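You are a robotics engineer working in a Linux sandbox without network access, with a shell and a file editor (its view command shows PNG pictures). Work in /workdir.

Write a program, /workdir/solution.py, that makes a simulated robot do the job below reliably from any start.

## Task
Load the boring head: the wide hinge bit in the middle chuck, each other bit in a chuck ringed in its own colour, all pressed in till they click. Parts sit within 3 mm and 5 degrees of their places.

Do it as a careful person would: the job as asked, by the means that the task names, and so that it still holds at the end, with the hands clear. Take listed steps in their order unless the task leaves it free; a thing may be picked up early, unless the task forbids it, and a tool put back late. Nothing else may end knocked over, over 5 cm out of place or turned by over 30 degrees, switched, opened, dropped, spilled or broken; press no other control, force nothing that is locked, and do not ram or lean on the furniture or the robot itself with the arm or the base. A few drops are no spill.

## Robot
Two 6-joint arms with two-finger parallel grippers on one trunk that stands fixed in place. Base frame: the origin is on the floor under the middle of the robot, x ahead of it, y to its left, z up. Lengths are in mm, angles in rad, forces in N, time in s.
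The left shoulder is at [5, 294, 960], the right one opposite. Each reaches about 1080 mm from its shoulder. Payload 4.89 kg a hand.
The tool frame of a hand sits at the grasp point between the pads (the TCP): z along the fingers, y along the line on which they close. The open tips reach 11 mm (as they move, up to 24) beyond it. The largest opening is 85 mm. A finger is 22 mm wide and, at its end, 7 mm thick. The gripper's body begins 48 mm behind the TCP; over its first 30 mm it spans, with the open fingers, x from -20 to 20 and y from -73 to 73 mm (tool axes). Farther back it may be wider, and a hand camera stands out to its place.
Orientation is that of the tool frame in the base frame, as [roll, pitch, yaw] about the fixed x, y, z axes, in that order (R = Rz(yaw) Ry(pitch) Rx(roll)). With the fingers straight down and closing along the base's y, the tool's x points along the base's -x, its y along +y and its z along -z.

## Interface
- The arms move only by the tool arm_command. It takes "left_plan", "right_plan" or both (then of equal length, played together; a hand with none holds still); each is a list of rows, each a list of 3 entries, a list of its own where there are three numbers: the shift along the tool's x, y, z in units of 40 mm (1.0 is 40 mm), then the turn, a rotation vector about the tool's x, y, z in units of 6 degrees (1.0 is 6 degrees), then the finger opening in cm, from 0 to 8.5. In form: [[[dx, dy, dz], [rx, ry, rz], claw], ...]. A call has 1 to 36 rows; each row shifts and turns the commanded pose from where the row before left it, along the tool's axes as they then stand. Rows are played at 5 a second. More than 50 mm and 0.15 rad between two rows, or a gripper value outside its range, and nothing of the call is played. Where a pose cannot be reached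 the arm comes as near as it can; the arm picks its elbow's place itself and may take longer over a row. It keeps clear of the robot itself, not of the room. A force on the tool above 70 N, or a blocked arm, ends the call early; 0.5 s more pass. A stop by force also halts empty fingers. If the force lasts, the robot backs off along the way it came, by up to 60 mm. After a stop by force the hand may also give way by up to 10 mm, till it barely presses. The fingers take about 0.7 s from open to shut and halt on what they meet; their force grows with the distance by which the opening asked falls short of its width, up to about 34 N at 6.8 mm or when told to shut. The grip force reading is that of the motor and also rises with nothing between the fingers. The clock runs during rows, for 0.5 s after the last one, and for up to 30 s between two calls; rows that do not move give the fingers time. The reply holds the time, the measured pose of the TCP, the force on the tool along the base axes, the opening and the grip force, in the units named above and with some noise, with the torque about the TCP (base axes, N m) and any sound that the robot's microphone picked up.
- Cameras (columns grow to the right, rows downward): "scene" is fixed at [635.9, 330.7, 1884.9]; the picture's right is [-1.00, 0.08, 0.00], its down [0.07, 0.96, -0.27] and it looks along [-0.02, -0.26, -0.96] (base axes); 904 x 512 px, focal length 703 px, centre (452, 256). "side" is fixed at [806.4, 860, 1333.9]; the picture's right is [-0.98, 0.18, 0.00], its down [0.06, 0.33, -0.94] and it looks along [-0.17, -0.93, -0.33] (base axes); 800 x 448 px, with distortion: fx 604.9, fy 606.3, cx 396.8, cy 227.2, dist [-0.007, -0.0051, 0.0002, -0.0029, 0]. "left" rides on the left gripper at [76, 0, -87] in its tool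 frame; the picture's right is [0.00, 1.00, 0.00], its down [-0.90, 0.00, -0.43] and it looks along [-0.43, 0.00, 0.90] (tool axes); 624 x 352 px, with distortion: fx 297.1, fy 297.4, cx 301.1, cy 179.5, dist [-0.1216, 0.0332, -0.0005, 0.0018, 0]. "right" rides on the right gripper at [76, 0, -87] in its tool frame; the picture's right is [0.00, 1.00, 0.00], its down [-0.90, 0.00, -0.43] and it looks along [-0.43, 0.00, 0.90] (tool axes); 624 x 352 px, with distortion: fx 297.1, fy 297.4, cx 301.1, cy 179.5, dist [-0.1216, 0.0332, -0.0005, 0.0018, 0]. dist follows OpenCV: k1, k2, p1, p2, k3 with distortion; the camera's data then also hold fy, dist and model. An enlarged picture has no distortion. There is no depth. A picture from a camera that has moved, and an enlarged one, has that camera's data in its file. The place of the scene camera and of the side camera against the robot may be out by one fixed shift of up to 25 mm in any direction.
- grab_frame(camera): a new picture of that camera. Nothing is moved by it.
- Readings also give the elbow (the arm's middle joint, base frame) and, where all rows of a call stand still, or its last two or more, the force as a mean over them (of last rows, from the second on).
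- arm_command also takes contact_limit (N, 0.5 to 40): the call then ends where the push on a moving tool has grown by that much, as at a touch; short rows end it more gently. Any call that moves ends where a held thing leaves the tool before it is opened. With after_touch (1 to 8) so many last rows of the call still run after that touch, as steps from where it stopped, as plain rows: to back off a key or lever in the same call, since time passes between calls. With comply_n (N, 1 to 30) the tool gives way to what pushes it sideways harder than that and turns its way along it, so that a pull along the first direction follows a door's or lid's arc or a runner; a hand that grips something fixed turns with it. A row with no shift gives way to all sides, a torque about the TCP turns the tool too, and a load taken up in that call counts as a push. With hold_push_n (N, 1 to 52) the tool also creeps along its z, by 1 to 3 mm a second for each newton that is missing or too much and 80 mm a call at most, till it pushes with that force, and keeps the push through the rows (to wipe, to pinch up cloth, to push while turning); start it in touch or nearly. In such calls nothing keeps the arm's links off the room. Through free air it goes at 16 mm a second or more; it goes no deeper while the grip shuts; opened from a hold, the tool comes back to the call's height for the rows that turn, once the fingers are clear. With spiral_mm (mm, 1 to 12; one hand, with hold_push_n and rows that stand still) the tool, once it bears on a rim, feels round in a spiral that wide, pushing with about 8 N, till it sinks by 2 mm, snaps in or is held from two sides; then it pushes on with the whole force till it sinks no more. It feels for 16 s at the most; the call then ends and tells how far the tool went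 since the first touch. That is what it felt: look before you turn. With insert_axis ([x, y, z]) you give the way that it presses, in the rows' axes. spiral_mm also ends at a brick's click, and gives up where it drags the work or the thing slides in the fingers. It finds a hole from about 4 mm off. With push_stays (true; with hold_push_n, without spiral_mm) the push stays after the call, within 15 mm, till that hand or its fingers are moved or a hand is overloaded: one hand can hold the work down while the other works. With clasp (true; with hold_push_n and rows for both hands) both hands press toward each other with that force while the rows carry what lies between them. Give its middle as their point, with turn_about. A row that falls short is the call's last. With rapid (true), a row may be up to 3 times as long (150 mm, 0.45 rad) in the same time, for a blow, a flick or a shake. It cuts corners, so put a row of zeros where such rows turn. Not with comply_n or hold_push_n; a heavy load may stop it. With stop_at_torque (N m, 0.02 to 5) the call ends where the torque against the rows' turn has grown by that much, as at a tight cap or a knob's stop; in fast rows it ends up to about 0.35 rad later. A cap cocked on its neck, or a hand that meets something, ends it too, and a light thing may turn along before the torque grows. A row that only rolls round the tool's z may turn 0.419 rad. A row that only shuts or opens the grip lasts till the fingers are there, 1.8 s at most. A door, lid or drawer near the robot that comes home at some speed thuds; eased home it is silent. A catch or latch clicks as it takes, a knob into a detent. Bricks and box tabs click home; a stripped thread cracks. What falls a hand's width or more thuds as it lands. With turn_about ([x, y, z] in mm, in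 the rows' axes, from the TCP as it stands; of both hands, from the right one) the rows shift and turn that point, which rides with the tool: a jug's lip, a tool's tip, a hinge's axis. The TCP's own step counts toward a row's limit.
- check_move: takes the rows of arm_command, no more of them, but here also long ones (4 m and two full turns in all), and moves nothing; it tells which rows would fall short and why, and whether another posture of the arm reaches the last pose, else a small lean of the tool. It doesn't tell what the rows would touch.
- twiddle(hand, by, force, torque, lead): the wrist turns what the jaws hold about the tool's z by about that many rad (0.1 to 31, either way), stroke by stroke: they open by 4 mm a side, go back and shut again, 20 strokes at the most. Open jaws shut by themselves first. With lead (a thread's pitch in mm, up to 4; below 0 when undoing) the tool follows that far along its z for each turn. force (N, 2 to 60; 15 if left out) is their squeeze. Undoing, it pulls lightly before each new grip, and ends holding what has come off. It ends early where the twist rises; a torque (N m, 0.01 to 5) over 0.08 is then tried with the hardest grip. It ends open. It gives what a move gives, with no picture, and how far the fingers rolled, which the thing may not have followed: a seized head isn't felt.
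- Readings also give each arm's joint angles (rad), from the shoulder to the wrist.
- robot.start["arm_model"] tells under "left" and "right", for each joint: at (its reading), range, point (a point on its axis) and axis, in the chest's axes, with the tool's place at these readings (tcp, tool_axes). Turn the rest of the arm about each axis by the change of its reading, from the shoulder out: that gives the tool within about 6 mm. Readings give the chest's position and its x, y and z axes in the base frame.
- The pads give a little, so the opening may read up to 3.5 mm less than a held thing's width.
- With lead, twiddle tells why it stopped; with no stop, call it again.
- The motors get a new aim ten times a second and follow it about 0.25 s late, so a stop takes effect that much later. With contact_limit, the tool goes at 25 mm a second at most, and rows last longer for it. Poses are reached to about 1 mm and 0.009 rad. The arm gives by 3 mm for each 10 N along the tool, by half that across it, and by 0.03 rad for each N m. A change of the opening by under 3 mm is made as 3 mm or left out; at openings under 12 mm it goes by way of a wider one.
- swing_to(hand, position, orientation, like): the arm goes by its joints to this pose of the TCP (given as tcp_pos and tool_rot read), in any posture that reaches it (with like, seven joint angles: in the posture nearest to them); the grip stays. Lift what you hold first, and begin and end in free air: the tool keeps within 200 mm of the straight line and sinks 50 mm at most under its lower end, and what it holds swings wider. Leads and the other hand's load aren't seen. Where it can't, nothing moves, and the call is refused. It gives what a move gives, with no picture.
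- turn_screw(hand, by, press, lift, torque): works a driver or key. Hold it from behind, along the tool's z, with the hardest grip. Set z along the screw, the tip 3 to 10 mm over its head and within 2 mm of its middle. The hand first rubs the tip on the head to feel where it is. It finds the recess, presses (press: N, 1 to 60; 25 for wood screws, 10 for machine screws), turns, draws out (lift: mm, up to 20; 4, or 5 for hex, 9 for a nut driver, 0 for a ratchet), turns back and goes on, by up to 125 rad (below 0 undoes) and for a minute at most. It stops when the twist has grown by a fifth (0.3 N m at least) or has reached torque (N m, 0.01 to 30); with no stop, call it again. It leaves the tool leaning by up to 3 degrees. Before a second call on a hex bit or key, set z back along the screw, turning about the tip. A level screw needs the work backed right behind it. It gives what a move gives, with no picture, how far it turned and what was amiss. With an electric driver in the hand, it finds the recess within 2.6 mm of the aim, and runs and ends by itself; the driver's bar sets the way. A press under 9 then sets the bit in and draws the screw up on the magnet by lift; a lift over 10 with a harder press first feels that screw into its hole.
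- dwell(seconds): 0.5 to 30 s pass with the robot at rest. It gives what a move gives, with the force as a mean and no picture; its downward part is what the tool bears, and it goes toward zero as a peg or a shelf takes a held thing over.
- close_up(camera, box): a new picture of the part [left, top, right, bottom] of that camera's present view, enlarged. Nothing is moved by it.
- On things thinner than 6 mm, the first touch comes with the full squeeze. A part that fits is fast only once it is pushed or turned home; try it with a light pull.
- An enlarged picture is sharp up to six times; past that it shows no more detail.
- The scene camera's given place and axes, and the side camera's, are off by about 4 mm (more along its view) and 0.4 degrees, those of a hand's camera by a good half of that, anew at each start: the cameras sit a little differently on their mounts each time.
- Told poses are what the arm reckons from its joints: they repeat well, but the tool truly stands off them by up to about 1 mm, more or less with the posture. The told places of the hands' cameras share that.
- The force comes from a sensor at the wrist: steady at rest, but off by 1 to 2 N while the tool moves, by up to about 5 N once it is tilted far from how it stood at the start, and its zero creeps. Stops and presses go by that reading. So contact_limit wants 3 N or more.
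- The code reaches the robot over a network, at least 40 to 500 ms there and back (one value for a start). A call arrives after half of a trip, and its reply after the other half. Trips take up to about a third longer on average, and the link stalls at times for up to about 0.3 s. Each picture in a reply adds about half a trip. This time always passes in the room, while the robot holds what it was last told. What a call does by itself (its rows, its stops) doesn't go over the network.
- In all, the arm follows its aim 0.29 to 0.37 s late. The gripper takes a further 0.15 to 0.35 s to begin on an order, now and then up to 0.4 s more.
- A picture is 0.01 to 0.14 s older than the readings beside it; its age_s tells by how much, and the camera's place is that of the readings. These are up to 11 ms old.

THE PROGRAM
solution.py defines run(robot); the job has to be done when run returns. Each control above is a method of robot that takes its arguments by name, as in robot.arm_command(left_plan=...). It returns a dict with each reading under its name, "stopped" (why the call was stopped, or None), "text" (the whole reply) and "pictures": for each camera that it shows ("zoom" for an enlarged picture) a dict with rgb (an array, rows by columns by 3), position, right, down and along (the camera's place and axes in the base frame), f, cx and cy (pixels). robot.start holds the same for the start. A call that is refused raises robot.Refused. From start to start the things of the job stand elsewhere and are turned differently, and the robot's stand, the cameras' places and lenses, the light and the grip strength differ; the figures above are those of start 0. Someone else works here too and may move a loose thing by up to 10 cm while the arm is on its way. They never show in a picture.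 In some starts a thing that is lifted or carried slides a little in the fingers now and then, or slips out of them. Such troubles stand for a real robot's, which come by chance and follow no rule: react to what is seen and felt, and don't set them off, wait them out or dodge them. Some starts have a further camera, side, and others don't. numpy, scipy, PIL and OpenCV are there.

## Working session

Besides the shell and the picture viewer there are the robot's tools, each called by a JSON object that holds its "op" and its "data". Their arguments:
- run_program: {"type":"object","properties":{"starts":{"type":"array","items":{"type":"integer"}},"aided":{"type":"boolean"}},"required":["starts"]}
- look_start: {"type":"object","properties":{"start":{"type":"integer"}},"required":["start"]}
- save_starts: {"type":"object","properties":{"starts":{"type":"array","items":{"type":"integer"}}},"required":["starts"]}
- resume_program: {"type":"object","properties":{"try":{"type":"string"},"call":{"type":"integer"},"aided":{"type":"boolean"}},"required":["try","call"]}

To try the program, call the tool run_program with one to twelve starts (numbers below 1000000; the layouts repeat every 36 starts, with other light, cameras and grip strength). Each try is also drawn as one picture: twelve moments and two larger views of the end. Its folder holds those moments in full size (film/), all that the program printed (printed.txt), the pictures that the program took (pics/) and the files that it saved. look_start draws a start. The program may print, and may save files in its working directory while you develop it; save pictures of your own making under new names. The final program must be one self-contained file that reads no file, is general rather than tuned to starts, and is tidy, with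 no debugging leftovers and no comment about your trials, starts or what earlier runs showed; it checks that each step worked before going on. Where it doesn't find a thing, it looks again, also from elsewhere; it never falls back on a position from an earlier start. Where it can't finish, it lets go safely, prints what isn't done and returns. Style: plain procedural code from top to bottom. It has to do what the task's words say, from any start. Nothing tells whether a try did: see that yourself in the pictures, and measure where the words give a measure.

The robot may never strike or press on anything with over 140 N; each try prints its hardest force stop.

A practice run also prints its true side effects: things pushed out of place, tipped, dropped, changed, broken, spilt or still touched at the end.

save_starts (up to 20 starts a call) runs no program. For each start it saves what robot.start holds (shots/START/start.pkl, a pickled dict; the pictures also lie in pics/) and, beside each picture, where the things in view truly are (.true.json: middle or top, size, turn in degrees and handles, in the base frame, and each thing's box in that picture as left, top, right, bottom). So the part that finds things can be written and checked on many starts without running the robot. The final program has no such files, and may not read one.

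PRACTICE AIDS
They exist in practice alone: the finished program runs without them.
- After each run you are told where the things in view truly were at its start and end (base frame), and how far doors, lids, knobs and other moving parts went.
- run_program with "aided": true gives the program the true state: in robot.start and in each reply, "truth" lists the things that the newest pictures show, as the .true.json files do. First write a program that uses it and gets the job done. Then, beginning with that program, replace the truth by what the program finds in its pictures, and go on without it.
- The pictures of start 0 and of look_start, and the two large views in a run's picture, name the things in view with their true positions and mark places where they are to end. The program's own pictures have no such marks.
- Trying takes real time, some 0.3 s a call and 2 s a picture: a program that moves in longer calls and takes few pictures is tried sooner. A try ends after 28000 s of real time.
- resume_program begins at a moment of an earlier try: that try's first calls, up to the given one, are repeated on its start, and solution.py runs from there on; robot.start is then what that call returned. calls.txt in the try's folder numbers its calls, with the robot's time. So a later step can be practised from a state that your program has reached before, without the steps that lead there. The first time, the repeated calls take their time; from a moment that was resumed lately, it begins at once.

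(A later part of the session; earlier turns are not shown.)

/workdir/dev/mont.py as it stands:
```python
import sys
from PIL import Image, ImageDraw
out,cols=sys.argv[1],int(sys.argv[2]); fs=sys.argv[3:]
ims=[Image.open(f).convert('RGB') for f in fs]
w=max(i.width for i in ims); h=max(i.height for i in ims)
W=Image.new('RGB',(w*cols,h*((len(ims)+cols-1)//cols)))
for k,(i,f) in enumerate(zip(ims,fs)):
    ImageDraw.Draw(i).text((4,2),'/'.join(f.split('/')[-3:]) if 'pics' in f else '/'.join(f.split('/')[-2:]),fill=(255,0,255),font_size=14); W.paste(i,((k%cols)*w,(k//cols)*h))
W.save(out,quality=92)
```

```bash
cd /workdir && cat src/60_job.py; cat dev/log.py; cat dev/exp.sh
```

```text
def find_head(job):
    """Find the head roughly with a fixed camera."""
    for camera in [name for name in ("scene", "side", "scene") if name in job.cameras]:
        score, *head = search_head(look(job, camera), np.array([750.0, 0, 0]), 400, BENCH_GUESS)
        if score > 0.7:
            return tuple(head)
    raise RuntimeError("the boring head is not to be seen")


def measure_head(job, hand):
    """Put a hand's camera right by the hand's own fingers, and measure the head with it."""
    use_hand(job, hand)
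    job.openings[hand] = 85.0
    for viewpoint in viewpoints(job, hand, job.head[0], 150):
        travel(job, viewpoint)
        pic, pose = look(job, hand), pose_of(job, hand)
        position, share = fit_fingers(pic, pose, 85.0)
        if share > 0.6:
            job.offsets[hand] = job.offsets[hand] + pose[1].T @ (pose[0] - position)
            pic = look(job, hand, row_of(*job.head, 2, 200), 45)
            score, *head = search_head(pic, job.head[0], 150, bench_of(job))
            (middle, heading), share = fit_head(pic, head, 5)
            if score > 0.7 and share > 0.5:
                return middle, level(heading) * np.sign(level(heading) @ (job.head[0] - job.bases["right"])), pic
    raise RuntimeError("the chucks are not to be seen from the %s hand" % hand)


def survey_head(job):
    """Measure the head, read its rings, and put the scene camera right by it."""
    for hand in HANDS[::-1]:
        job.hand = hand
        park(job)
    job.head = find_head(job)
    (seen, _), _ = fit_head(look(job, "scene", row_of(*job.head, 2, 200), 25), job.head, 12)
    middles, ways, pics = zip(*(measure_head(job, hand) for hand in HANDS))
    job.head = np.mean(middles, 0), heading_of(np.mean(ways, 0))
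    job.offsets["scene"] = job.offsets["scene"] + job.head[0] - seen
    job.rings = [paint_round(pics[0], chuck, 11.5, (-3, -5, -7)) for chuck in row_of(*job.head, CHUCKS, CHUCK_PITCH)]
    job.rings[CHUCKS // 2] = "hinge"


def bench_of(job):
    return job.head[0][2] - CHUCK_HEIGHT


def cameras_over_bench(job):
    """Bring one camera after another to bear on the bench, and yield it with the square that it is to search."""
    park(job)
    yield "scene", job.head[0], 380
    for along, across in ((0, 1), (1, 1), (-1, 1), (1, 0), (0, -1), (1, -1), (-1, -1), (2, 1)):
        point = job.head[0] + 130 * along * level(job.head[1]) + 90 * across * level(job.head[1] + np.pi / 2) - 60 * UP
        hand = min(HANDS, key=lambda hand: length(point - job.bases[hand]))
        for viewpoint in viewpoints(job, hand, point, 200)[:1]:
            use_hand(job, hand)
            job.openings[hand] = 85.0
            travel(job, viewpoint)
            yield hand, point, 200


def survey_rack(job):
    """Find the rack and the bits that stand in it."""
    bench = bench_of(job)
    for camera, middle, half in cameras_over_bench(job):
        score, *rack = search_rack(look(job, camera), middle, half, bench)
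        if score < 0.5:
            continue
        pic = look(job, camera, row_of(*rack, 2, 300), 45)
        points, bit, hole, red = slot_responses(pic, rack[0], 170, bench)
        score, *rack = best_row(np.maximum(bit, hole), points, SLOTS, SLOT_PITCH)
        nears = [length(points - slot) < 5 for slot in row_of(*rack, SLOTS, SLOT_PITCH)]
        filled = [bit[near].max() > 0.6 for near in nears]
        rack, share = fit_rack(pic, rack, filled)
        if score > 0.6 and share > 0.35:
            job.rack = rack
            job.loose = [make_bit("red" if red[near].max() > 0.25 else "black", slot - SHANK * UP, UP)
                         for slot, near, full in zip(row_of(*rack, SLOTS, SLOT_PITCH), nears, filled) if full]
            return
    raise RuntimeError("the rack is not to be seen")


def find_lying(job, kind):
    """Find a bit that lies on the bench. Places where the hand found nothing count for less."""
    solids = known_solids(job)
    for camera, middle, half in cameras_over_bench(job):
        found = []
        for score, bit in search_lying(look(job, camera), kind, grid(middle, half, bench_of(job)), solids, 4):
            if all(score > best - 0.7 for best, _ in found):
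                bit, share = fit_lying(look(job, camera, ends_of(bit), 30), bit, solids)
                doubt = 0.12 * sum(length(bit.foot - place) < 20 for place in job.misses)
                found += [(score + share - doubt, bit)] * int(share > LEAST_SHARE)
        worth, bit = max(found, key=lambda entry: entry[0], default=(0, None))
        if worth > 1.2:
            job.loose.append(bit)
            return bit
    raise RuntimeError("no %s bit is to be seen" % kind)


def measure_loose(job, bit):
    """See from close by just where a loose bit is."""
    solids = known_solids(job, bit)
    pic = look(job, job.hand, ends_of(bit), 25 if stands(bit) else 45)
    if stands(bit):
        seen, share = fit_bit(pic, bit, [shift(6 * level(0.0)), shift(6 * level(np.pi / 2))], solids)
        share *= paint_round(pic, seen.foot, 9, (25, 30, 35)) == bit.kind
    else:
        guesses = search_lying(pic, bit.kind, grid(ends_of(bit).mean(0), 80, bench_of(job)), solids, 1)
        seen, share = max((fit_lying(pic, guess, solids) for guess in (bit, guesses[0][1])), key=lambda fit: fit[1])
    if share < LEAST_SHARE:
        job.misses.append(bit.foot)
        raise RuntimeError("the %s bit is not where it was" % bit.kind)
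    bit.foot, bit.axis = seen.foot, seen.axis


def measure_grip(job):
    """See whether the bit has slid or turned in the fingers. One view tells its distance badly: slight turns are left out."""
    pose = pose_of(job, job.hand)
    bit, closing = in_room(job.grip.held, pose), pose[1][:, 1]
    pic = look(job, job.hand, ends_of(bit), 25)
    pivot = (pose[0] + 16 * pose[1][:, 2] - bit.foot) @ bit.axis
    across = np.cross(closing, bit.axis)
    slides = [shift(6 * bit.axis), shift(closing), swing(across, 1)]
    seen, share = fit_bit(pic, bit, slides, [], pivot)
    for degrees in (0, -12, 12, -24, 24, -36, 36):
        axis = turn(np.radians(degrees) * closing) @ bit.axis
        guess = make_bit(bit.kind, bit.foot + pivot * (bit.axis - axis), axis)
        if degrees == 0 or share < 0.6:
            turned, better = fit_bit(pic, guess, slides + [shift(3 * across), swing(closing, 7)], [], pivot)
            if better > share + 0.08:
                seen, share = turned, better
    if share < LEAST_SHARE:
        raise RuntimeError("the %s bit is not to be seen in the fingers" % bit.kind)
    job.grip.held = in_tool(seen, pose)


# ---------------------------------------------------------------- handling the bits

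def pick(job, bit, plan):
    """Look at a bit from close by, take it with the planned hand and grip, and lift it."""
    use_hand(job, plan.hand)
    job.openings[job.hand] = plan.pick.opening + 25
    position, axes = plan.pick.pose
    travel(job, backed(plan.pick.pose, min((bench_of(job) + 125 - position[2]) / -axes[2, 2], 110)))
    measure_loose(job, bit)
    hold = best_hold(job, job.hand, plan.grip, bit, known_solids(job, bit), 25)
    if hold.merit == -np.inf:
        raise RuntimeError("the %s bit cannot be taken as planned" % bit.kind)
    job.openings[job.hand] = hold.opening
    travel(job, backed(hold.pose, 45))
    if glide(job, hold.pose, 6, contact_limit=6) and length(pose_of(job, job.hand)[0] - hold.pose[0]) > 2:
        raise RuntimeError("the fingers met something on their way to the bit")
    job.grip = SimpleNamespace(held=in_tool(bit, pose_of(job, job.hand)), width=plan.grip.width)
    job.loose = [other for other in job.loose if other is not bit]
    set_fingers(job, 0)
    if abs(finger_gap(job) - job.grip.width) > 3.5:
        let_go(job, hold.opening)
        raise RuntimeError("the fingers did not close on the %s bit" % bit.kind)
    glide(job, raised(pose_of(job, job.hand), 30 if stands(bit) else 20), 8)
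    check_grip(job)


def let_go(job, opening):
    job.grip = None
    set_fingers(job, opening)
    glide(job, backed(pose_of(job, job.hand), 45), 12)


def lay_down(job, targets):
    """Lower the held bit at the best of these places till the bench takes it. Returns the bit as it lies."""
    holds = [best_hold(job, job.hand, job.grip, target, known_solids(job), 25) for target in targets]
    hold, target = max(zip(holds, targets), key=lambda pair: pair[0].merit, default=(None, None))
    if hold is None or hold.merit == -np.inf:
        raise RuntimeError("there is no place to lay the bit down")
    travel(job, raised(hold.pose, 20))
    felt = glide(job, raised(hold.pose, -8), 2, contact_limit=3)
    check_grip(job)
    if not felt:
        raise RuntimeError("the bench was not felt under the bit")
    let_go(job, hold.opening)
    job.loose.append(target)
    return target


def depth_in(job, seat):
    return seat.foot[2] + SHANK - in_room(job.grip.held, pose_of(job, job.hand)).foot[2]


def seating_hold(job, seat):
    hold = best_hold(job, job.hand, job.grip, seat, known_solids(job), 45)
    if hold.merit == -np.inf:
        raise RuntimeError("the chuck cannot be reached with the bit as it is held")
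    return hold


def enter_chuck(job, seat):
    """Bring the held bit over its chuck and its shank into the bore, by feel if it meets the rim."""
    for _ in range(4):
        travel(job, raised(seating_hold(job, seat).pose, SHANK + 20))
        measure_grip(job)
        hold = seating_hold(job, seat)
        travel(job, raised(hold.pose, SHANK + 12))
        glide(job, raised(hold.pose, SHANK + 3), 5)
        zero_force(job)
        bear_down(job, hold.pose[0][2] + 8, 7)
        if depth_in(job, seat) < 7:
            play(job, [], rest=5, hold_push_n=10, spiral_mm=5, insert_axis=(hold.pose[1].T @ -UP).tolist())
            check_grip(job)
        if depth_in(job, seat) > 7:
            return hold
        glide(job, raised(pose_of(job, job.hand), 15), 8)
    raise RuntimeError("the bit did not go into its chuck")


def press_dowel(job, hold):
    """Press with the bit in the fingers; if it slides, the pads come to bear on its collar."""
    for firmest in (36, 44, 52):
        bear_down(job, hold.pose[0][2] - 25, firmest)
        if job.clicked:
            break
        set_fingers(job, hold.opening)
        zero_force(job)
        set_fingers(job, 0)
    let_go(job, hold.opening)


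def press_hinge(job, seat, hold):
    """Leave the bit standing in the bore and press on its disc, a fingertip on each side of the spur."""
    job.grip = None
    set_fingers(job, hold.opening)
    axes = hold.pose[1]
    home = ends_of(seat)[1] - axes @ (9.5, 0, tip_reach(13) - 1), axes
    glide(job, raised(pose_of(job, job.hand), home[0][2] + 22 - pose_of(job, job.hand)[0][2]), 8)
    set_fingers(job, 13)
    for firmest in (36, 44, 52):
        glide(job, raised(home, 14), 6)
        zero_force(job)
        bear_down(job, home[0][2] - 5, firmest)
        glide(job, raised(home, 20), 8)
        if job.clicked:
            break
    job.openings[job.hand] = 60.0
    glide(job, backed(pose_of(job, job.hand), 30), 12)


def seat_bit(job, chuck):
    """Put the held bit in a chuck, press it till it clicks, let go, and see that it stands there."""
    seat = seat_of(job, job.grip.held.kind, chuck)
    job.clicked = False
    hold = enter_chuck(job, seat)
    if seat.kind == "hinge":
        press_hinge(job, seat, hold)
    else:
        press_dowel(job, hold)
    twists = [shift(2 * level(0.0)), shift(2 * level(np.pi / 2)), shift(4 * UP)]
    _, share = fit_bit(look(job, job.hand, ends_of(seat), 25), seat, twists, known_solids(job))
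    if share < LEAST_SHARE and not job.clicked:
        raise RuntimeError("the %s bit is not in its chuck" % seat.kind)
    job.placed[chuck] = seat
    if job.clicked:
        job.done.add(chuck)


def places_for(job, bit, pic):
    return free_places(pic, bit, job.head, known_solids(job, bit))


def load(job, chuck):
    """Take a bit of the right kind to a chuck. One that lies badly is first laid down where it can be taken well."""
    kind = job.rings[chuck]
    if job.rack is None or kind == "hinge":
        survey_rack(job)
    bits = [bit for bit in job.loose if bit.kind == kind] or [find_lying(job, kind)]
    bit = min(bits, key=lambda bit: length(bit.foot - job.bases["right"]))
    options = loading_options(job, bit, chuck)
    plan = plan_loading(job, bit, options, known_solids(job, bit))
    for _ in range(3):
        if stands(bit) or plan and plan.merit > -11:
            break
        park(job)
        shifting = plan_shifting(job, bit, options, places_for(job, bit, look(job, "scene")))
        if shifting is None or plan and plan.merit > shifting.merit + 2:
            break
        pick(job, bit, shifting)
        bit = lay_down(job, [shifting.target])
        plan = plan_loading(job, bit, options, known_solids(job, bit))
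    if plan is None:
        raise RuntimeError("there is no way to take the %s bit" % kind)
    pick(job, bit, plan)
    seat_bit(job, chuck)


def free_hand(job):
    """After trouble: lay down what the hand holds, draw the hand clear, and forget where the loose things were."""
    if job.grip:
        pose = pose_of(job, job.hand)
        glide(job, raised(pose, 25), 8)
        lay_down(job, places_for(job, in_room(job.grip.held, pose), look(job, "scene")))
    else:
        glide(job, backed(pose_of(job, job.hand), 45), 12)
    park(job)
    job.rack, job.loose = None, []


def start_job(robot):
    start = robot.start
    job = SimpleNamespace(robot=robot, now=start, hand="left", grip=None, clicked=False, idle_force=np.zeros(3),
                          head=None, rings=[], rack=None, loose=[], misses=[], placed={}, done=set(),
                          cameras=dict(start["pictures"]), homes={}, bases={}, openings={})
    job.offsets = {camera: np.zeros(3) for camera in job.cameras}
    for hand in HANDS:
        position, axes = pose_of(job, hand)
        job.cameras[hand] = moved_camera(job.cameras[hand], -axes.T @ position, axes.T)
        job.bases[hand] = np.add(start["chest position"], start["arm_model"][hand]["point"][0])
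        job.homes[hand] = job.bases[hand] * (1, 1.07, 1) + (340, 0, 300), np.diag([-1.0, 1.0, -1.0])
        job.openings[hand] = 85.0
    return job


def attempt(job, step, *arguments):
    """Run a step. Returns whether it went without trouble."""
    try:
        step(job, *arguments)
        return True
    except (RuntimeError, job.robot.Refused) as trouble:
        print("Trouble:", trouble)
        return False


def run(robot):
    job = start_job(robot)
    if any(attempt(job, survey_head) for _ in range(2)):
        # From the far end, so that the hand never leans over a loaded bit, and the wide bit last.
        for chuck in (6, 5, 4, 2, 1, 0, 3):
            for _ in range(5):
                if job.grip or attempt(job, load, chuck):
                    break
                attempt(job, free_hand)
    attempt(job, park)
    missing = sorted(set(range(CHUCKS)) - job.done)
    print("Not done: no bit has clicked into chucks %s." % missing if missing else "All the bits have clicked in.")


# ======== practice logging (not part of the final program)
import time as _time, pickle as _pickle, traceback as _tb
np.set_printoptions(suppress=True, precision=1, linewidth=220)
_S = SimpleNamespace(job=None, truth=[], n=0, t0=_time.time())
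def _desc(R): return 'az%.0f/t%.0f' % (np.degrees(heading_of(R[:, 2])), np.degrees(np.arccos(np.clip(-R[2, 2], -1, 1))))
def _wrap(name, after=None, before=None):
    f = globals()[name]
    def g(*a, **k):
        if before: before(*a, **k)
        r = f(*a, **k)
        if after: after(r, *a, **k)
        return r
    globals()[name] = g
class _Robot:
    def __init__(s, r): s.r = r; s.start = r.start; s.Refused = r.Refused
    def __getattr__(s, n):
        f = getattr(s.r, n)
        def g(**k):
            r = f(**k); _S.n += 1
            if r.get('truth'): _S.truth = r['truth']
            return r
        return g
def _near(c):
    T = [t for t in _S.truth if 'bit' in t['name'] and 'block' not in t['name']]
    if not T: return ''
    t = min(T, key=lambda t: length(c - t['centre']))
    return 'TRUTH %s err %s tilt %s' % (t['name'][:5], c - t['centre'], t['tilt'])
def _dump(job):
    d = {k: v for k, v in job.__dict__.items() if k not in ('robot', 'now', 'cameras')}
    d['cameras'] = {c: dict(p, rgb=p['rgb'].shape) for c, p in job.cameras.items()}
    _pickle.dump(d, open('j%03d.pkl' % _S.n, 'wb'))
def _load(robot, run, n):
    import glob
    d = _pickle.load(open(glob.glob('/workdir/runs/%s/j%03d.pkl' % (run, n))[0], 'rb')); _S.n = n
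    d['cameras'] = {c: dict(p, rgb=np.zeros(p['rgb'], 'u1')) for c, p in d['cameras'].items()}
    return SimpleNamespace(robot=_Robot(robot), now=robot.start, **d)
def _play(r, job, poses, rest=1, **o):
    _dump(job)
    h = job.hand; p, R = pose_of(job, h); n = job.now
    extra = ' | '.join(l for l in n['text'].split('\n') if not l.startswith(('chest', 'left_', 'right_', 'time_s', 'left joints', 'right joints')))
    print('   #%d t%.0f %s rows %d at %s %s err %s F %s w %.1f/%.0f %s %s' % (_S.n, n['time_s'], h[0], len(poses), p, _desc(R), (p - poses[-1][0]) if poses else '', np.array(n[h + '_force']), n[h + '_gripper_width'], n[h + '_finger_force'], ','.join(o), extra.replace('; the commanded pose is now the measured one', '').replace('; the commanded pose now lies on the row\'s line, as far along as the tool got', '')), flush=True)
def _look(r, job, camera, *a, **k):
    r['n'] = _S.n; _dump(job)
    _pickle.dump(dict(r, rgb=cv2.imencode('.png', r['rgb'])[1], truth=_S.truth, pose=pose_of(job, job.hand), hand=job.hand, gap=finger_gap(job)), open('p%03d.pkl' % _S.n, 'wb'))
def _save(pic, pts, tag, old=None):
    im = pic['rgb'].copy()
    for P, col in ((old, (0, 120, 255)), (pts, (0, 255, 0))):
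        if P is not None:
            for u in project(pic, P):
                if np.abs(u).max() < 5000: cv2.circle(im, np.round(u * 16).astype(int).tolist(), 10, col, -1, cv2.LINE_AA, 4)
    cv2.putText(im, '%d %s' % (pic['n'], tag), (3, 14), 0, .5, (255, 0, 255), 1, cv2.LINE_AA)
    cv2.imwrite('f%03d.jpg' % pic['n'], im[..., ::-1])
def _fit_bit(r, pic, bit, twists, solids, *k):
    b, sh = r; pics = [pic]; e = pics[0]['position']
    _pickle.dump((bit, twists, solids, k, b, sh), open('b%03d.pkl' % pics[0]['n'], 'wb'))
    print('   fit #%d %s share %.2f foot %s moved %s turned %.1f head %.0f slope %.1f %s' % (pics[0]['n'], b.kind, sh, b.foot, b.foot - bit.foot, np.degrees(np.arccos(min(1, b.axis @ bit.axis))), np.degrees(heading_of(b.axis)), np.degrees(np.arcsin(np.clip(b.axis[2],-1,1))), _near(b.foot + 39.3 * b.axis)))
    if _S.__dict__.get('best', (0, 0))[0] == pic['n'] and _S.best[1] > sh: return
    _S.best = pic['n'], sh
    _save(pics[0], bit_outline(b.kind, b.foot, b.axis, e)[0], '%s %.2f' % (b.kind, sh), bit_outline(b.kind, bit.foot, bit.axis, e)[0][::4])
def _fit_head(r, pic, *a):
    pics = [pic]
    print('   head #%d' % pics[0]['n'], r[0][0], '%.2f share %.2f' % (np.degrees(r[0][1]), r[1]))
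    _save(pics[0], circles(row_of(*r[0], 7, 32), BORE)[0], 'head %.2f' % r[1])
def _plan(r, job, bit, *a):
    if r and bit.__dict__.get('kind') and (len(a) and not _S.__dict__.get('quiet')):
        print('PLAN %s w%.0f axis %s pick %s %.1f total %.1f' % (r.hand, r.grip.width, r.grip.held.axis, _desc(r.pick.pose[1]), r.pick.merit, r.merit), 'to %s h%.0f' % (r.target.foot, np.degrees(heading_of(r.target.axis))) if hasattr(r, 'target') else '')
def _quiet(*a): _S.quiet = True
def _loud(r, *a): _S.quiet = False; _plan(r, *a)
_wrap('play', _play); _wrap('look', _look); _wrap('fit_bit', _fit_bit); _wrap('fit_head', _fit_head)
_wrap('plan_loading', _plan); _wrap('plan_shifting', _loud, _quiet)
_wrap('fit_fingers', lambda r, pic, pose, w: print('   fingers #%d' % pic['n'], pose[1].T @ (pose[0] - r[0]), '%.2f' % r[1]))
_wrap('survey_head', lambda r, job: print('HEAD', job.head, job.rings, job.offsets))
_wrap('survey_rack', lambda r, job: print('RACK', job.rack, [(b.kind, b.foot) for b in job.loose]))
_wrap('fit_rack', lambda r, pic, rack, filled: (print('   rack #%d' % pic['n'], r[0][0], '%.2f share %.2f' % (np.degrees(r[0][1]), r[1]), ''.join('x' if f else 'o' for f in filled), [t['centre'] for t in _S.truth if 'block' in t['name']]), _save(pic, circles(row_of(*r[0], 7, 46), BORE)[0], 'rack %.2f' % r[1])))
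_wrap('load', before=lambda job, c: print('LOAD', c, 'call', _S.n, 'real %.0f' % (_time.time() - _S.t0)))
_wrap('search_lying', lambda r, *a: print('   lying', [(round(s, 2), b.foot) for s, b in r]))
_run = run
def run(robot):
    try: _run(_Robot(robot))
    except Exception: print('CRASH', _tb.format_exc())
    print('END calls', _S.n, 'real %.0f' % (_time.time() - _S.t0))
#!/bin/bash
cd /workdir; cat src/*.py dev/log.py > solution.py
cat >> solution.py <<'F'

def xjob(robot, hand, opening):
    r = _Robot(robot); st = robot.start
    job = SimpleNamespace(robot=r, now=st, hand=hand, grip=None, head=None, rack=None, bits=[], seated={}, openings={hand: opening}, cameras={}, offsets={})
    return job
def tr(job):
    print('      truth',[(t['name'][:5],t['centre'],t['tilt']) for t in job.robot.grab_frame(camera=job.hand).get('truth') if t['centre'][2]>965])
def step(job, d, R=None, rest=3, n=1, **o):
    "relative step from the commanded pose"
    R = pose_of(job, job.hand)[1]
    plan = [[(R.T @ np.array(d, float) / 40 / n).tolist(), [0, 0, 0], job.openings[job.hand] / 10]] * n + [[[0, 0, 0], [0, 0, 0], job.openings[job.hand] / 10]] * rest
    job.now = job.robot.arm_command(**{job.hand + '_plan': plan}, **o); _play(None, job, [], **o); print('        torque', job.now[job.hand + '_torque'])
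F
cat $1 >> solution.py
```

```bash
cd /workdir && grep -n -E "Trouble|LOAD|END|RACK|rack" runs/013_start3/printed.txt | cut -c1-260; echo; grep -n -E "Trouble|LOAD|END|RACK|rack" runs/013_start2/printed.txt | cut -c1-260 | head -40
```

```text
12:LOAD 6 call 11 real 34
14:   rack #14 [679.9  78.7 929.4] 46.73 share 0.63 xxxxxxx []
15:RACK (array([679.9,  78.7, 929.4]), np.float64(0.815652165559423)) [('red', array([585.3, -21.8, 909.4])), ('black', array([616.8,  11.7, 909.4])), ('red', array([648.4,  45.2, 909.4])), ('red', array([679.9,  78.7, 909.4])), ('red', array([711.4, 112.2, 90
43:LOAD 5 call 39 real 92
71:LOAD 4 call 64 real 137
99:LOAD 2 call 89 real 190
127:LOAD 1 call 114 real 244
131:Trouble: the black bit is not where it was
134:LOAD 1 call 118 real 256
135:   rack #120 [680.   78.8 929.4] 46.73 share 0.25 xxxxxxx []
137:   rack #123 [678.6  79.4 929.4] 46.86 share 0.49 ooooxxo [[679.0, 79.0, 915.0]]
138:RACK (array([678.6,  79.4, 929.4]), np.float64(0.8178848743297492)) [('red', array([710. , 113. , 909.4])), ('black', array([741.5, 146.6, 909.4]))]
166:LOAD 0 call 148 real 326
192:LOAD 3 call 171 real 390
194:   rack #174 [682.3  76.2 929.4] 46.82 share 0.16 xxxxxxx []
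196:   rack #177 [679.2  78.8 929.4] 47.19 share 0.87 ooooooo [[679.0, 79.0, 915.0]]
197:RACK (array([679.2,  78.8, 929.4]), np.float64(0.8235796072612941)) []
252:END calls 223 real 529

12:LOAD 6 call 11 real 34
14:   rack #14 [659.1  33.8 929.5] 45.41 share 0.54 xxxxxxx []
15:RACK (array([659.1,  33.8, 929.5]), np.float64(0.7924866888182555)) [('red', array([562.2, -64.5, 909.5])), ('black', array([594.5, -31.7, 909.5])), ('red', array([626.8,   1.1, 909.5])), ('red', array([659.1,  33.8, 909.5])), ('red', array([691.4,  66.6, 9
43:LOAD 5 call 39 real 90
71:LOAD 4 call 64 real 136
96:LOAD 2 call 86 real 184
124:LOAD 1 call 111 real 237
128:Trouble: the black bit is not where it was
131:LOAD 1 call 115 real 246
132:   rack #117 [659.6  33.5 929.5] 45.84 share 0.22 xxxxxxx []
134:   rack #120 [661.   33.4 929.5] 45.55 share 0.47 ooooxxo [[659.0, 34.0, 915.0]]
135:RACK (array([661. ,  33.4, 929.5]), np.float64(0.7950726267027298)) [('red', array([693.2,  66.2, 909.5])), ('black', array([725.4,  99.1, 909.5]))]
163:LOAD 0 call 145 real 316
188:LOAD 3 call 167 real 372
190:   rack #170 [656.6  31.7 929.5] 44.83 share 0.14 xxxxxxx []
192:   rack #173 [660.6  33.3 929.5] 45.23 share 0.78 ooooooo [[659.0, 34.0, 915.0]]
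193:RACK (array([660.6,  33.3, 929.5]), np.float64(0.7893601829689367)) []
307:Trouble: the hinge bit is not in its chuck
310:LOAD 3 call 276 real 634
311:   rack #278 [656.5  31.8 929.5] 44.75 share 0.14 xxxxxxx []
313:   rack #281 [660.5  33.1 929.5] 45.24 share 0.77 ooooooo [[659.0, 34.0, 915.0]]
314:RACK (array([660.5,  33.1, 929.5]), np.float64(0.7895658639973706)) []
328:Trouble: there is no way to take the hinge bit
331:LOAD 3 call 297 real 704
332:   rack #299 [656.7  31.8 929.5] 44.80 share 0.14 xxxxxxx []
334:   rack #302 [660.5  33.3 929.5] 45.27 share 0.80 ooooooo [[659.0, 34.0, 915.0]]
335:RACK (array([660.5,  33.3, 929.5]), np.float64(0.7900679121869398)) []
394:Trouble: no hinge bit is to be seen
397:LOAD 3 call 362 real 844
398:   rack #364 [656.7  31.7 929.5] 44.84 share 0.14 xxxxxxx []
400:   rack #367 [660.5  33.2 929.5] 45.25 share 0.81 ooooooo [[659.0, 34.0, 915.0]]
401:RACK (array([660.5,  33.2, 929.5]), np.float64(0.7897115160736876)) []
460:Trouble: no hinge bit is to be seen
463:LOAD 3 call 427 real 970
464:   rack #429 [656.6  31.7 929.5] 44.79 share 0.15 xxxxxxx []
466:   rack #432 [660.8  32.9 929.5] 45.26 share 0.81 ooooooo [[659.0, 34.0, 915.0]]
467:RACK (array([660.8,  32.9, 929.5]), np.float64(0.7898629599102149)) []
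526:Trouble: no hinge bit is to be seen
530:END calls 492 real 1103
```

```bash
cd /workdir && cut -c1-250 runs/013_start3/printed.txt | sed -n 1,110p
```

```text
   #1 t4 r rows 16 at [ 399.9 -449.7 1259.6] az-61/t0 err [-0.1 -0.3 -0.5] F [ 0.1  0.7 -0.6] w 85.3/0  
   #2 t8 l rows 15 at [ 400.1  448.9 1260.2] az152/t0 err [ 0.1 -0.5  0.1] F [-0.2 -0.4 -0.5] w 85.3/0  
   head #4 [ 674.9  -30.7 1004.2] 44.73 share 0.96
   #5 t15 l rows 23 at [ 631.   -13.6 1129.8] az-24/t15 err [-0.1 -0.1  0.5] F [-0.6  0.9 -0.7] w 85.3/0  
   fingers #6 [-0.9  0.8  3.5] 0.88
   head #7 [679.3 -42.7 986.2] 45.19 share 0.97
   #8 t21 l rows 23 at [ 399.7  449.8 1258. ] az17/t0 err [-0.3  0.4 -2.1] F [ 0.2 -0.8 -0.1] w 85.3/0  
   #9 t26 r rows 22 at [ 654.4  -41.8 1136.4] az21/t5 err [1.  0.1 0.8] F [-0.1 -0.4  0. ] w 85.3/0  
   fingers #10 [-0.6  0.3  4.2] 0.90
   head #11 [678.6 -43.1 986.7] 45.09 share 0.86
HEAD (array([678.9, -42.9, 986.4]), np.float64(0.7878692776554722)) ['red', 'black', 'red', 'hinge', 'red', 'black', 'red'] {'scene': array([  4. , -12.2, -17.8]), 'right': array([-0.6,  0.3,  4.2]), 'left': array([-0.9,  0.8,  3.5]), 'side': array([
LOAD 6 call 11 real 34
   #12 t32 r rows 22 at [ 400.3 -450.  1258.8] az90/t0 err [ 0.3 -0.6 -1.3] F [ 0.4  0.2 -0.1] w 85.3/0  
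   rack #14 [679.9  78.7 929.4] 46.73 share 0.63 xxxxxxx []
RACK (array([679.9,  78.7, 929.4]), np.float64(0.815652165559423)) [('red', array([585.3, -21.8, 909.4])), ('black', array([616.8,  11.7, 909.4])), ('red', array([648.4,  45.2, 909.4])), ('red', array([679.9,  78.7, 909.4])), ('red', array([711.4, 11
PLAN right w8 axis [-0.5  0.  -0.9] pick az25/t30 -2.7 total -5.5 
   #15 t41 r rows 22 at [ 553.7  -36.6 1024.1] az25/t30 err [-0.5 -0.4 -0.3] F [0.2 0.1 0. ] w 47.3/0  
   fit #16 red share 0.69 foot [585.9 -21.5 909.4] moved [0.6 0.3 0. ] turned 0.0 head 0 slope 90.0 TRUTH red d err [ 0.9  0.5 -0.3] tilt 0
   #17 t44 r rows 6 at [ 559.2  -33.8 1016.3] az25/t30 err [ 0.2  0.2 -0.2] F [ 0.4 -0.1  0.1] w 22.1/0  
   #18 t47 r rows 8 at [579.8 -24.2 977.9] az25/t30 err [0.4 0.3 0.3] F [-0.3 -0.2  0.3] w 22.1/0 contact_limit 
   #19 t49 r rows 0 at [579.8 -24.2 977.9] az25/t30 err  F [-0.2 -0.2  0.1] w 7.1/38  
   #20 t50 r rows 4 at [ 579.6  -24.4 1008. ] az25/t30 err [-0.2 -0.2  0.1] F [-0.1  0.6 -1.1] w 7.1/38  
   #21 t54 r rows 12 at [ 740.4   22.8 1075.1] az25/t30 err [-0.1  0.4  0.2] F [-0.2  0.3 -0.3] w 7.1/38  
   fit #22 red share 0.75 foot [ 746.5   25.6 1007.1] moved [-0.1  0.1  0.4] turned 0.0 head -65 slope 90.0 TRUTH red d err [ 0.5  0.6 -0.6] tilt 0
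   fit #22 red share 0.77 foot [ 745.6   25.2 1007.3] moved [-0.9 -0.3  0.7] turned 1.1 head 25 slope 88.9 TRUTH red d err [ 0.3  0.6 -0.4] tilt 0
   #23 t56 r rows 6 at [ 740.4   22.6 1066.3] az25/t30 err [-0.2  0.3 -0.2] F [ 0.2 -0.1 -0.2] w 7.1/38  
   #24 t58 r rows 2 at [ 740.5   22.6 1057.3] az25/t30 err [-0.1  0.3 -0.2] F [-0.4  0.  -0.1] w 7.1/38  
   #25 t59 r rows 0 at [ 740.5   22.6 1057.3] az25/t30 err  F [-0.2  0.   0. ] w 7.1/38  
   #26 t61 r rows 1 at [ 740.7   22.7 1054.1] az25/t30 err [0.2 0.1 0.3] F [0.8 0.  0.3] w 7.1/38  
   #27 t62 r rows 1 at [ 741.    22.6 1050.6] az25/t30 err [ 0.  -0.1  0. ] F [ 0.8  0.7 -0.3] w 7.1/38  
   #28 t64 r rows 1 at [ 741.3   22.7 1048.5] az25/t30 err [ 0.  -0.1  1.4] F [1.1 0.7 2.6] w 7.1/38  
   #29 t66 r rows 1 at [ 741.5   22.8 1044.5] az25/t30 err [-0.2 -0.1 -0.5] F [1.4 0.1 2.4] w 7.1/38  
   #30 t68 r rows 1 at [ 741.4   22.4 1042.2] az26/t30 err [-0.6 -0.4 -0.3] F [-0.8  2.   3. ] w 7.1/38  
   #31 t69 r rows 1 at [ 741.3   22.6 1042.2] az26/t30 err [ 0.5  0.9 -0.9] F [0.  1.  0.8] w 7.1/38  
   #32 t70 r rows 1 at [ 741.3   22.5 1041.3] az25/t30 err [-0.1 -0.4  2.6] F [-0.7  0.7  4.6] w 7.1/37  
   #33 t72 r rows 1 at [ 741.3   22.5 1040.2] az25/t30 err [ 0.1 -0.2  2.4] F [-1.1  0.3  8.6] w 7.1/38  
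   #34 t74 r rows 1 at [ 741.1   22.6 1039.6] az25/t31 err [0.1 0.  2.9] F [-0.7  0.  12.4] w 7.1/38  
   #35 t75 r rows 1 at [ 741.1   22.7 1034.8] az25/t31 err [ 0.1  0.1 -1.3] F [ 0.4  0.4 10.5] w 7.1/38  heard: snap
   #36 t77 r rows 2 at [ 741.5   22.8 1034.8] az25/t30 err [ 0.1  0.6 -6.6] F [1.  0.6 0.5] w 7.1/38  
   #37 t79 r rows 0 at [ 740.9   22.2 1034.8] az25/t30 err  F [ 0.2 -0.2  0.1] w 22.4/0  
   #38 t81 r rows 4 at [ 720.9   12.  1074. ] az25/t30 err [ 0.4 -0.5  0.3] F [ 0.4  0.2 -0.3] w 22.4/0  
   fit #39 red share 0.75 foot [746.9  25.3 967. ] moved [0.3 0.1 0.6] turned 0.0 head 0 slope 90.0 TRUTH red d err [-0.1  0.3 -0.7] tilt 0
LOAD 5 call 39 real 92
PLAN right w8 axis [-0.5  0.  -0.9] pick az25/t30 -2.7 total -5.6 
   #40 t84 r rows 10 at [ 585.7   -1.2 1024.4] az25/t30 err [-0.1  1.5 -0. ] F [0.2 0.5 0. ] w 47.3/0  
   fit #41 black share 0.72 foot [617.1  11.8 909.4] moved [0.3 0.  0. ] turned 0.0 head 0 slope 90.0 TRUTH black err [ 1.1 -0.2 -0.3] tilt 0
   #42 t88 r rows 6 at [ 589.8   -1.  1016.6] az25/t30 err [-0.4 -0.2  0.1] F [-0.1  0.2  0.3] w 22.4/0  
   #43 t90 r rows 8 at [611.1   8.7 977. ] az25/t30 err [ 0.5 -0.  -0.6] F [0.5 0.2 0.6] w 22.4/0 contact_limit 
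   #44 t93 r rows 0 at [611.    8.8 976.9] az25/t30 err  F [0.3 0.4 0.5] w 7.1/38  
   #45 t94 r rows 4 at [ 611.3    8.8 1007.7] az25/t30 err [0.3 0.  0.8] F [ 0.4  0.1 -0.9] w 7.1/38  
   #46 t97 r rows 10 at [ 718.9   -2.6 1073.4] az36/t30 err [ 0.2 -1.  -0.6] F [ 0.2  0.4 -0.4] w 7.1/37  
   fit #47 black share 0.74 foot [ 724.1    2.  1006.3] moved [-0.   0.   0.4] turned 0.0 head -71 slope 89.6 TRUTH black err [ 0.2  0.7 -0.4] tilt 1
   fit #47 black share 0.77 foot [ 723.8    1.8 1006.3] moved [-0.4 -0.1  0.4] turned 0.9 head -4 slope 89.0 TRUTH black err [ 0.4  0.8 -0.4] tilt 1
   #48 t100 r rows 6 at [ 719.1   -0.8 1066.2] az35/t30 err [0.4 0.9 0.6] F [0.2 0.3 0.1] w 7.1/38  
   #49 t101 r rows 2 at [ 718.7   -1.9 1055.8] az35/t30 err [-0.  -0.2 -0.8] F [ 0.4  0.3 -0.1] w 7.1/38  
   #50 t103 r rows 0 at [ 718.5   -1.7 1055.8] az35/t30 err  F [ 0.4  0.6 -0.1] w 7.1/38  
   #51 t104 r rows 1 at [ 718.8   -1.4 1053.1] az35/t30 err [0.3 0.3 0.8] F [0.7 1.5 1.5] w 7.1/38  
   #52 t106 r rows 1 at [ 719.2   -1.2 1049. ] az35/t30 err [ 0.3 -0.1 -0.6] F [0.8 1.4 0.1] w 7.1/38  
   #53 t108 r rows 1 at [ 718.8   -1.  1047.2] az35/t30 err [-0.5 -0.   1.7] F [0.5 0.9 3.3] w 7.1/38  
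   #54 t109 r rows 1 at [ 718.9   -1.  1043.1] az35/t30 err [ 0.1 -0.1 -0.6] F [1.1 0.7 1.9] w 7.1/38  
   #55 t111 r rows 1 at [ 718.9   -1.1 1041.4] az35/t30 err [-0.2 -0.1 -0.2] F [0.6 0.6 2.7] w 7.1/37  
   #56 t112 r rows 1 at [ 718.9   -1.  1041.5] az35/t30 err [ 0.1  0.1 -1. ] F [0.6 0.6 1.2] w 7.1/38  
   #57 t114 r rows 1 at [ 718.8   -1.  1040.6] az35/t30 err [-0.2  0.   2.6] F [0.5 0.1 4.7] w 7.1/38  
   #58 t116 r rows 1 at [ 718.6   -0.9 1039.6] az35/t30 err [-0.2  0.2  2.5] F [0.1 0.2 8.5] w 7.1/38  
   #59 t117 r rows 1 at [ 718.5   -1.2 1038.8] az35/t31 err [-0.  -0.2  2.7] F [-0.3 -0.5 12.6] w 7.1/37  
   #60 t119 r rows 1 at [ 718.4   -1.3 1033.8] az35/t31 err [ 0.1  0.2 -1.5] F [ 2.   1.7 11. ] w 7.1/38  heard: snap
   #61 t120 r rows 2 at [ 718.7   -1.2 1033.9] az35/t31 err [ 0.6 -0.2 -6.2] F [2.3 2.3 0.2] w 7.1/38  
   #62 t122 r rows 0 at [ 718.    -1.8 1033.9] az35/t30 err  F [0.4 0.5 0.2] w 22.4/0  
   #63 t124 r rows 4 at [ 699.3  -14.3 1072.8] az35/t30 err [-0.2  0.4 -0. ] F [-0.1  0.2  0.2] w 22.4/0  
   fit #64 black share 0.66 foot [724.    2.3 967.3] moved [-0.  -0.1  0.8] turned 0.0 head 0 slope 90.0 TRUTH black err [ 0.  -0.7 -0.4] tilt 0
LOAD 4 call 64 real 137
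PLAN right w8 axis [-0.5  0.  -0.9] pick az30/t30 -2.7 total -5.6 
   #65 t128 r rows 9 at [ 618.6   27.8 1024.8] az30/t30 err [-0.1 -0.3  0.4] F [ 0.8 -0.4  0.8] w 47.3/0  
   fit #66 red share 0.66 foot [648.3  45.6 909.4] moved [-0.   0.3  0. ] turned 0.0 head 0 slope 90.0 TRUTH red d err [ 0.3  0.6 -0.3] tilt 0
   #67 t131 r rows 6 at [ 623.2   31.1 1016.4] az31/t30 err [ 0.6  0.4 -0.1] F [-0.2  0.2  0.4] w 22.4/0  
   #68 t134 r rows 8 at [642.2  42.1 977.3] az30/t30 err [ 0.1  0.1 -0.3] F [0.1 0.1 0.1] w 22.4/0 contact_limit 
   #69 t136 r rows 0 at [642.2  42.  977.3] az30/t30 err  F [0.3 0.1 0. ] w 7.5/38  
   #70 t138 r rows 4 at [ 642.1   42.  1007.5] az30/t30 err [-0.1  0.   0.2] F [ 0.   0.7 -0.9] w 7.5/38  
   #71 t141 r rows 9 at [ 695.4  -24.7 1074.1] az35/t30 err [-0.3 -0.4 -0.2] F [ 0.   0.5 -0.4] w 7.5/38  
   fit #72 red share 0.76 foot [ 701.2  -20.8 1007.1] moved [ 0.  -0.1  0.9] turned 0.4 head 125 slope 89.6 TRUTH red d err [0.1 0.4 0.4] tilt 0
   fit #72 red share 0.76 foot [ 701.1  -20.9 1007. ] moved [-0.1 -0.2  0.8] turned 0.6 head 74 slope 89.4 TRUTH red d err [0.3 0.5 0.3] tilt 0
   #73 t143 r rows 6 at [ 696.1  -23.9 1065.4] az35/t30 err [ 0.2  0.5 -0. ] F [-0.3  0.2 -0.2] w 7.5/38  
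   #74 t145 r rows 2 at [ 695.7  -24.3 1056.9] az35/t30 err [-0.2  0.1  0.5] F [ 0.1  0.4 -0.3] w 7.5/38  
   #75 t146 r rows 0 at [ 695.7  -24.3 1056.8] az35/t30 err  F [ 0.4  0.2 -0.2] w 7.5/38  
   #76 t148 r rows 1 at [ 695.7  -24.3 1053.5] az35/t30 err [0.  0.  0.2] F [ 0.6 -0.1  0.1] w 7.5/38  
   #77 t149 r rows 1 at [ 695.8  -24.5 1049.8] az35/t30 err [ 0.  -0.1 -0.2] F [0.6 0.1 0. ] w 7.5/38  
   #78 t151 r rows 1 at [ 695.9  -24.5 1047.8] az35/t31 err [0.  0.  1.5] F [0.6 0.5 3.2] w 7.5/38  
   #79 t153 r rows 1 at [ 695.7  -24.1 1043.5] az35/t30 err [-0.3  0.3 -0.8] F [0.6 0.5 2.9] w 7.5/38  
   #80 t154 r rows 1 at [ 695.8  -24.5 1041.4] az35/t30 err [ 0.  -0.5 -0. ] F [0.6 0.2 2.8] w 7.5/38  
   #81 t156 r rows 1 at [ 695.6  -24.7 1041.4] az35/t31 err [-0.1  0.1 -0.7] F [2.2 1.9 1.4] w 7.5/38  
   #82 t157 r rows 1 at [ 695.8  -24.6 1040.8] az35/t31 err [-0.3 -0.4  2.9] F [0.5 0.5 5.6] w 7.5/37  
   #83 t159 r rows 1 at [ 695.7  -24.5 1039.8] az35/t31 err [-0.1  0.   2.5] F [0.  0.  9.9] w 7.5/38  
   #84 t160 r rows 1 at [ 695.6  -24.3 1038.5] az35/t31 err [0.  0.3 2.2] F [ 0.3  0.1 13.6] w 7.5/38  
   #85 t162 r rows 1 at [ 695.6  -24.6 1034.1] az35/t31 err [ 0.  -0.3 -0.9] F [-0.1  2.7 13.8] w 7.5/38  heard: snap
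   #86 t164 r rows 2 at [ 695.8  -24.3 1034.1] az35/t31 err [ 0.6  0.7 -6.7] F [0.9 1.  1. ] w 7.5/38  
   #87 t166 r rows 0 at [ 695.2  -25.1 1034.1] az35/t31 err  F [-0.1 -0.2 -0.3] w 22.4/0  
   #88 t168 r rows 4 at [ 676.2  -37.7 1073.5] az35/t31 err [-0.1  0.4  0.7] F [0.1 0.2 0. ] w 22.4/0  
   fit #89 red share 0.70 foot [701.7 -19.9 966.9] moved [0.2 0.3 0.4] turned 0.0 head 0 slope 90.0 TRUTH red d err [ 0.7  0.1 -0.8] tilt 0
LOAD 2 call 89 real 190
PLAN right w8 axis [-0.5  0.  -0.9] pick az30/t30 -2.8 total -5.5 
   #90 t172 r rows 11 at [ 650.8   61.  1023.6] az30/t30 err [ 0.6 -0.6 -0.8] F [ 0.  -0.5  0.1] w 47.6/0  
   fit #91 red share 0.68 foot [679.9  79.4 909.4] moved [0.1 0.7 0. ] turned 0.0 head 0 slope 90.0 TRUTH red d err [ 0.9  0.4 -0.3] tilt 0
   #92 t174 r rows 6 at [ 654.4   64.7 1016.4] az30/t30 err [ 0.2  0.2 -0.1] F [0.  0.1 0.1] w 22.4/0  
   #93 t177 r rows 8 at [673.5  76.2 977.7] az30/t30 err [-0.2  0.4  0.1] F [-0.2 -0.1  0.1] w 22.4/0 contact_limit 
   #94 t179 r rows 0 at [673.5  76.2 977.7] az30/t30 err  F [-0.1  0.1  0.4] w 7.5/37  
   #95 t181 r rows 4 at [ 673.5   76.2 1007.5] az30/t30 err [ 0.   0.  -0.2] F [ 0.   0.4 -0.9] w 7.5/38  
   #96 t184 r rows 11 at [ 650.2  -67.5 1074.8] az20/t30 err [0.8 0.  0.1] F [-0.5  0.  -0.6] w 7.5/38  
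   fit #97 red share 0.72 foot [ 656.7  -64.7 1007. ] moved [-0.3  0.9  0.5] turned 0.2 head -36 slope 89.8 TRUTH red d err [ 0.8  0.3 -0.7] tilt 0
   fit #97 red share 0.75 foot [ 655.7  -65.  1007.4] moved [-1.3  0.6  0.8] turned 1.2 head 13 slope 88.7 TRUTH red d err [ 0.6  0.2 -0.4] tilt 0
   #98 t187 r rows 6 at [ 649.9  -68.7 1066.1] az20/t30 err [ 0.2 -0.4 -0.1] F [-0.2  0.3 -0.5] w 7.5/38  
```

```bash
cd /workdir && cat dev/t15.py; cat dev/lib.py; python3 dev/mont.py dev/m.jpg 2 runs/013_start3/f014.jpg runs/013_start3/f120.jpg runs/013_start3/f123.jpg runs/013_start3/f174.jpg runs/013_start2/f117.jpg runs/013_start2/f170.jpg; ls shots | tr '\n' ' '; ls shots/0 shots/0/*
```

```text
exec(open('/workdir/dev/lib.py').read())
import re
for d in sorted(glob.glob('runs/013_*')):
    txt=open(d+'/printed.txt').read()
    for m in list(re.finditer(r'rack #(\d+) \[([^\]]*)\] (\S+) share (\S+) (\w+)',txt))[:5]:
        n=int(m[1]); p=L(f'{d}/p{n:03d}.pkl'); p['rgb']=cv2.imdecode(p['rgb'],1); mid=np.array(m[2].split(),float)
        points, bit, hole, red = slot_responses(p, mid, 170, mid[2]-30)
        nears=[length(points-s)<5 for s in row_of(mid,np.radians(float(m[3])),7,46)]
        print(d,n,m[4],m[5],'bit',np.array([bit[k].max() for k in nears]),'hole',np.array([hole[k].max() for k in nears]))
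C=L('dev/coarse.pkl')
for s in range(36):
    p=L(f'shots/{s}/start.pkl')['pictures']['scene']; h,r,off=C[s]
    points, bit, hole, red = slot_responses(p, r[1], 170, 900)
    nears=[length(points-x)<5 for x in row_of(r[1],r[2],7,46)]
    print(s,'bit',np.array([bit[k].max() for k in nears]),'hole',np.array([hole[k].max() for k in nears]))
import glob, pickle, json, time, sys
src=''.join(open(f).read() for f in sorted(glob.glob('/workdir/src/*.py')))
open('/workdir/dev/_all.py','w').write(src)
exec(compile(src,'/workdir/dev/_all.py','exec'))
np.set_printoptions(suppress=True,precision=2,linewidth=200)
L=lambda f:pickle.load(open(f,'rb'))
def truth(s):
    th={}
    for f in glob.glob(f'/workdir/shots/{s}/pics/*.true.json'):
        for t in json.load(open(f))['things']: th[(t['name'],tuple(t['centre']))]=t
    return list(th.values())
def pose_r(r,h): return np.array(r[h+'_tcp_pos'],float), Rotation.from_euler('xyz',r[h+'_tool_rot']).as_matrix()
def draw(pic,pts,col=(0,255,0),im=None,k=1):
    if im is None: im=cv2.resize(pic['rgb'],None,fx=k,fy=k,interpolation=cv2.INTER_CUBIC)
    for u in project(pic,pts):
        if np.abs(u).max()<5000: cv2.circle(im,(np.round(((u+.5)*k-.5)*16).astype(int)).tolist(),10,col,-1,cv2.LINE_AA,4)
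    return im
def sheet(ims,cols,name):
    h=max(i.shape[0] for i in ims);w=max(i.shape[1] for i in ims)
    W=np.zeros((h*((len(ims)+cols-1)//cols),w*cols,3),'u1')
    for k,i in enumerate(ims): W[k//cols*h:k//cols*h+i.shape[0],k%cols*w:k%cols*w+i.shape[1]]=i
    cv2.imwrite(name,W[...,::-1],[cv2.IMWRITE_JPEG_QUALITY,92])
def label(im,t): 
    im=np.ascontiguousarray(im); cv2.putText(im,t,(3,14),0,.5,(255,0,255),1,cv2.LINE_AA); return im
def P(run,n):
    p=L(glob.glob(f'/workdir/runs/{run:03d}_*/p{n:03d}.pkl')[0]); p['rgb']=cv2.imdecode(p['rgb'],1); return p
0 1 10 11 12 13 14 15 16 17 18 19 2 20 21 22 23 24 25 26 27 28 29 3 30 31 32 33 34 35 4 5 6 7 8 9 shots/0/start.pkl

shots/0:
pics
start.pkl

shots/0/pics:
000_left.json
000_left.png
000_left.true.json
000_right.json
000_right.png
000_right.true.json
000_scene.json
000_scene.png
000_scene.true.json
000_side.json
000_side.png
000_side.true.json
```

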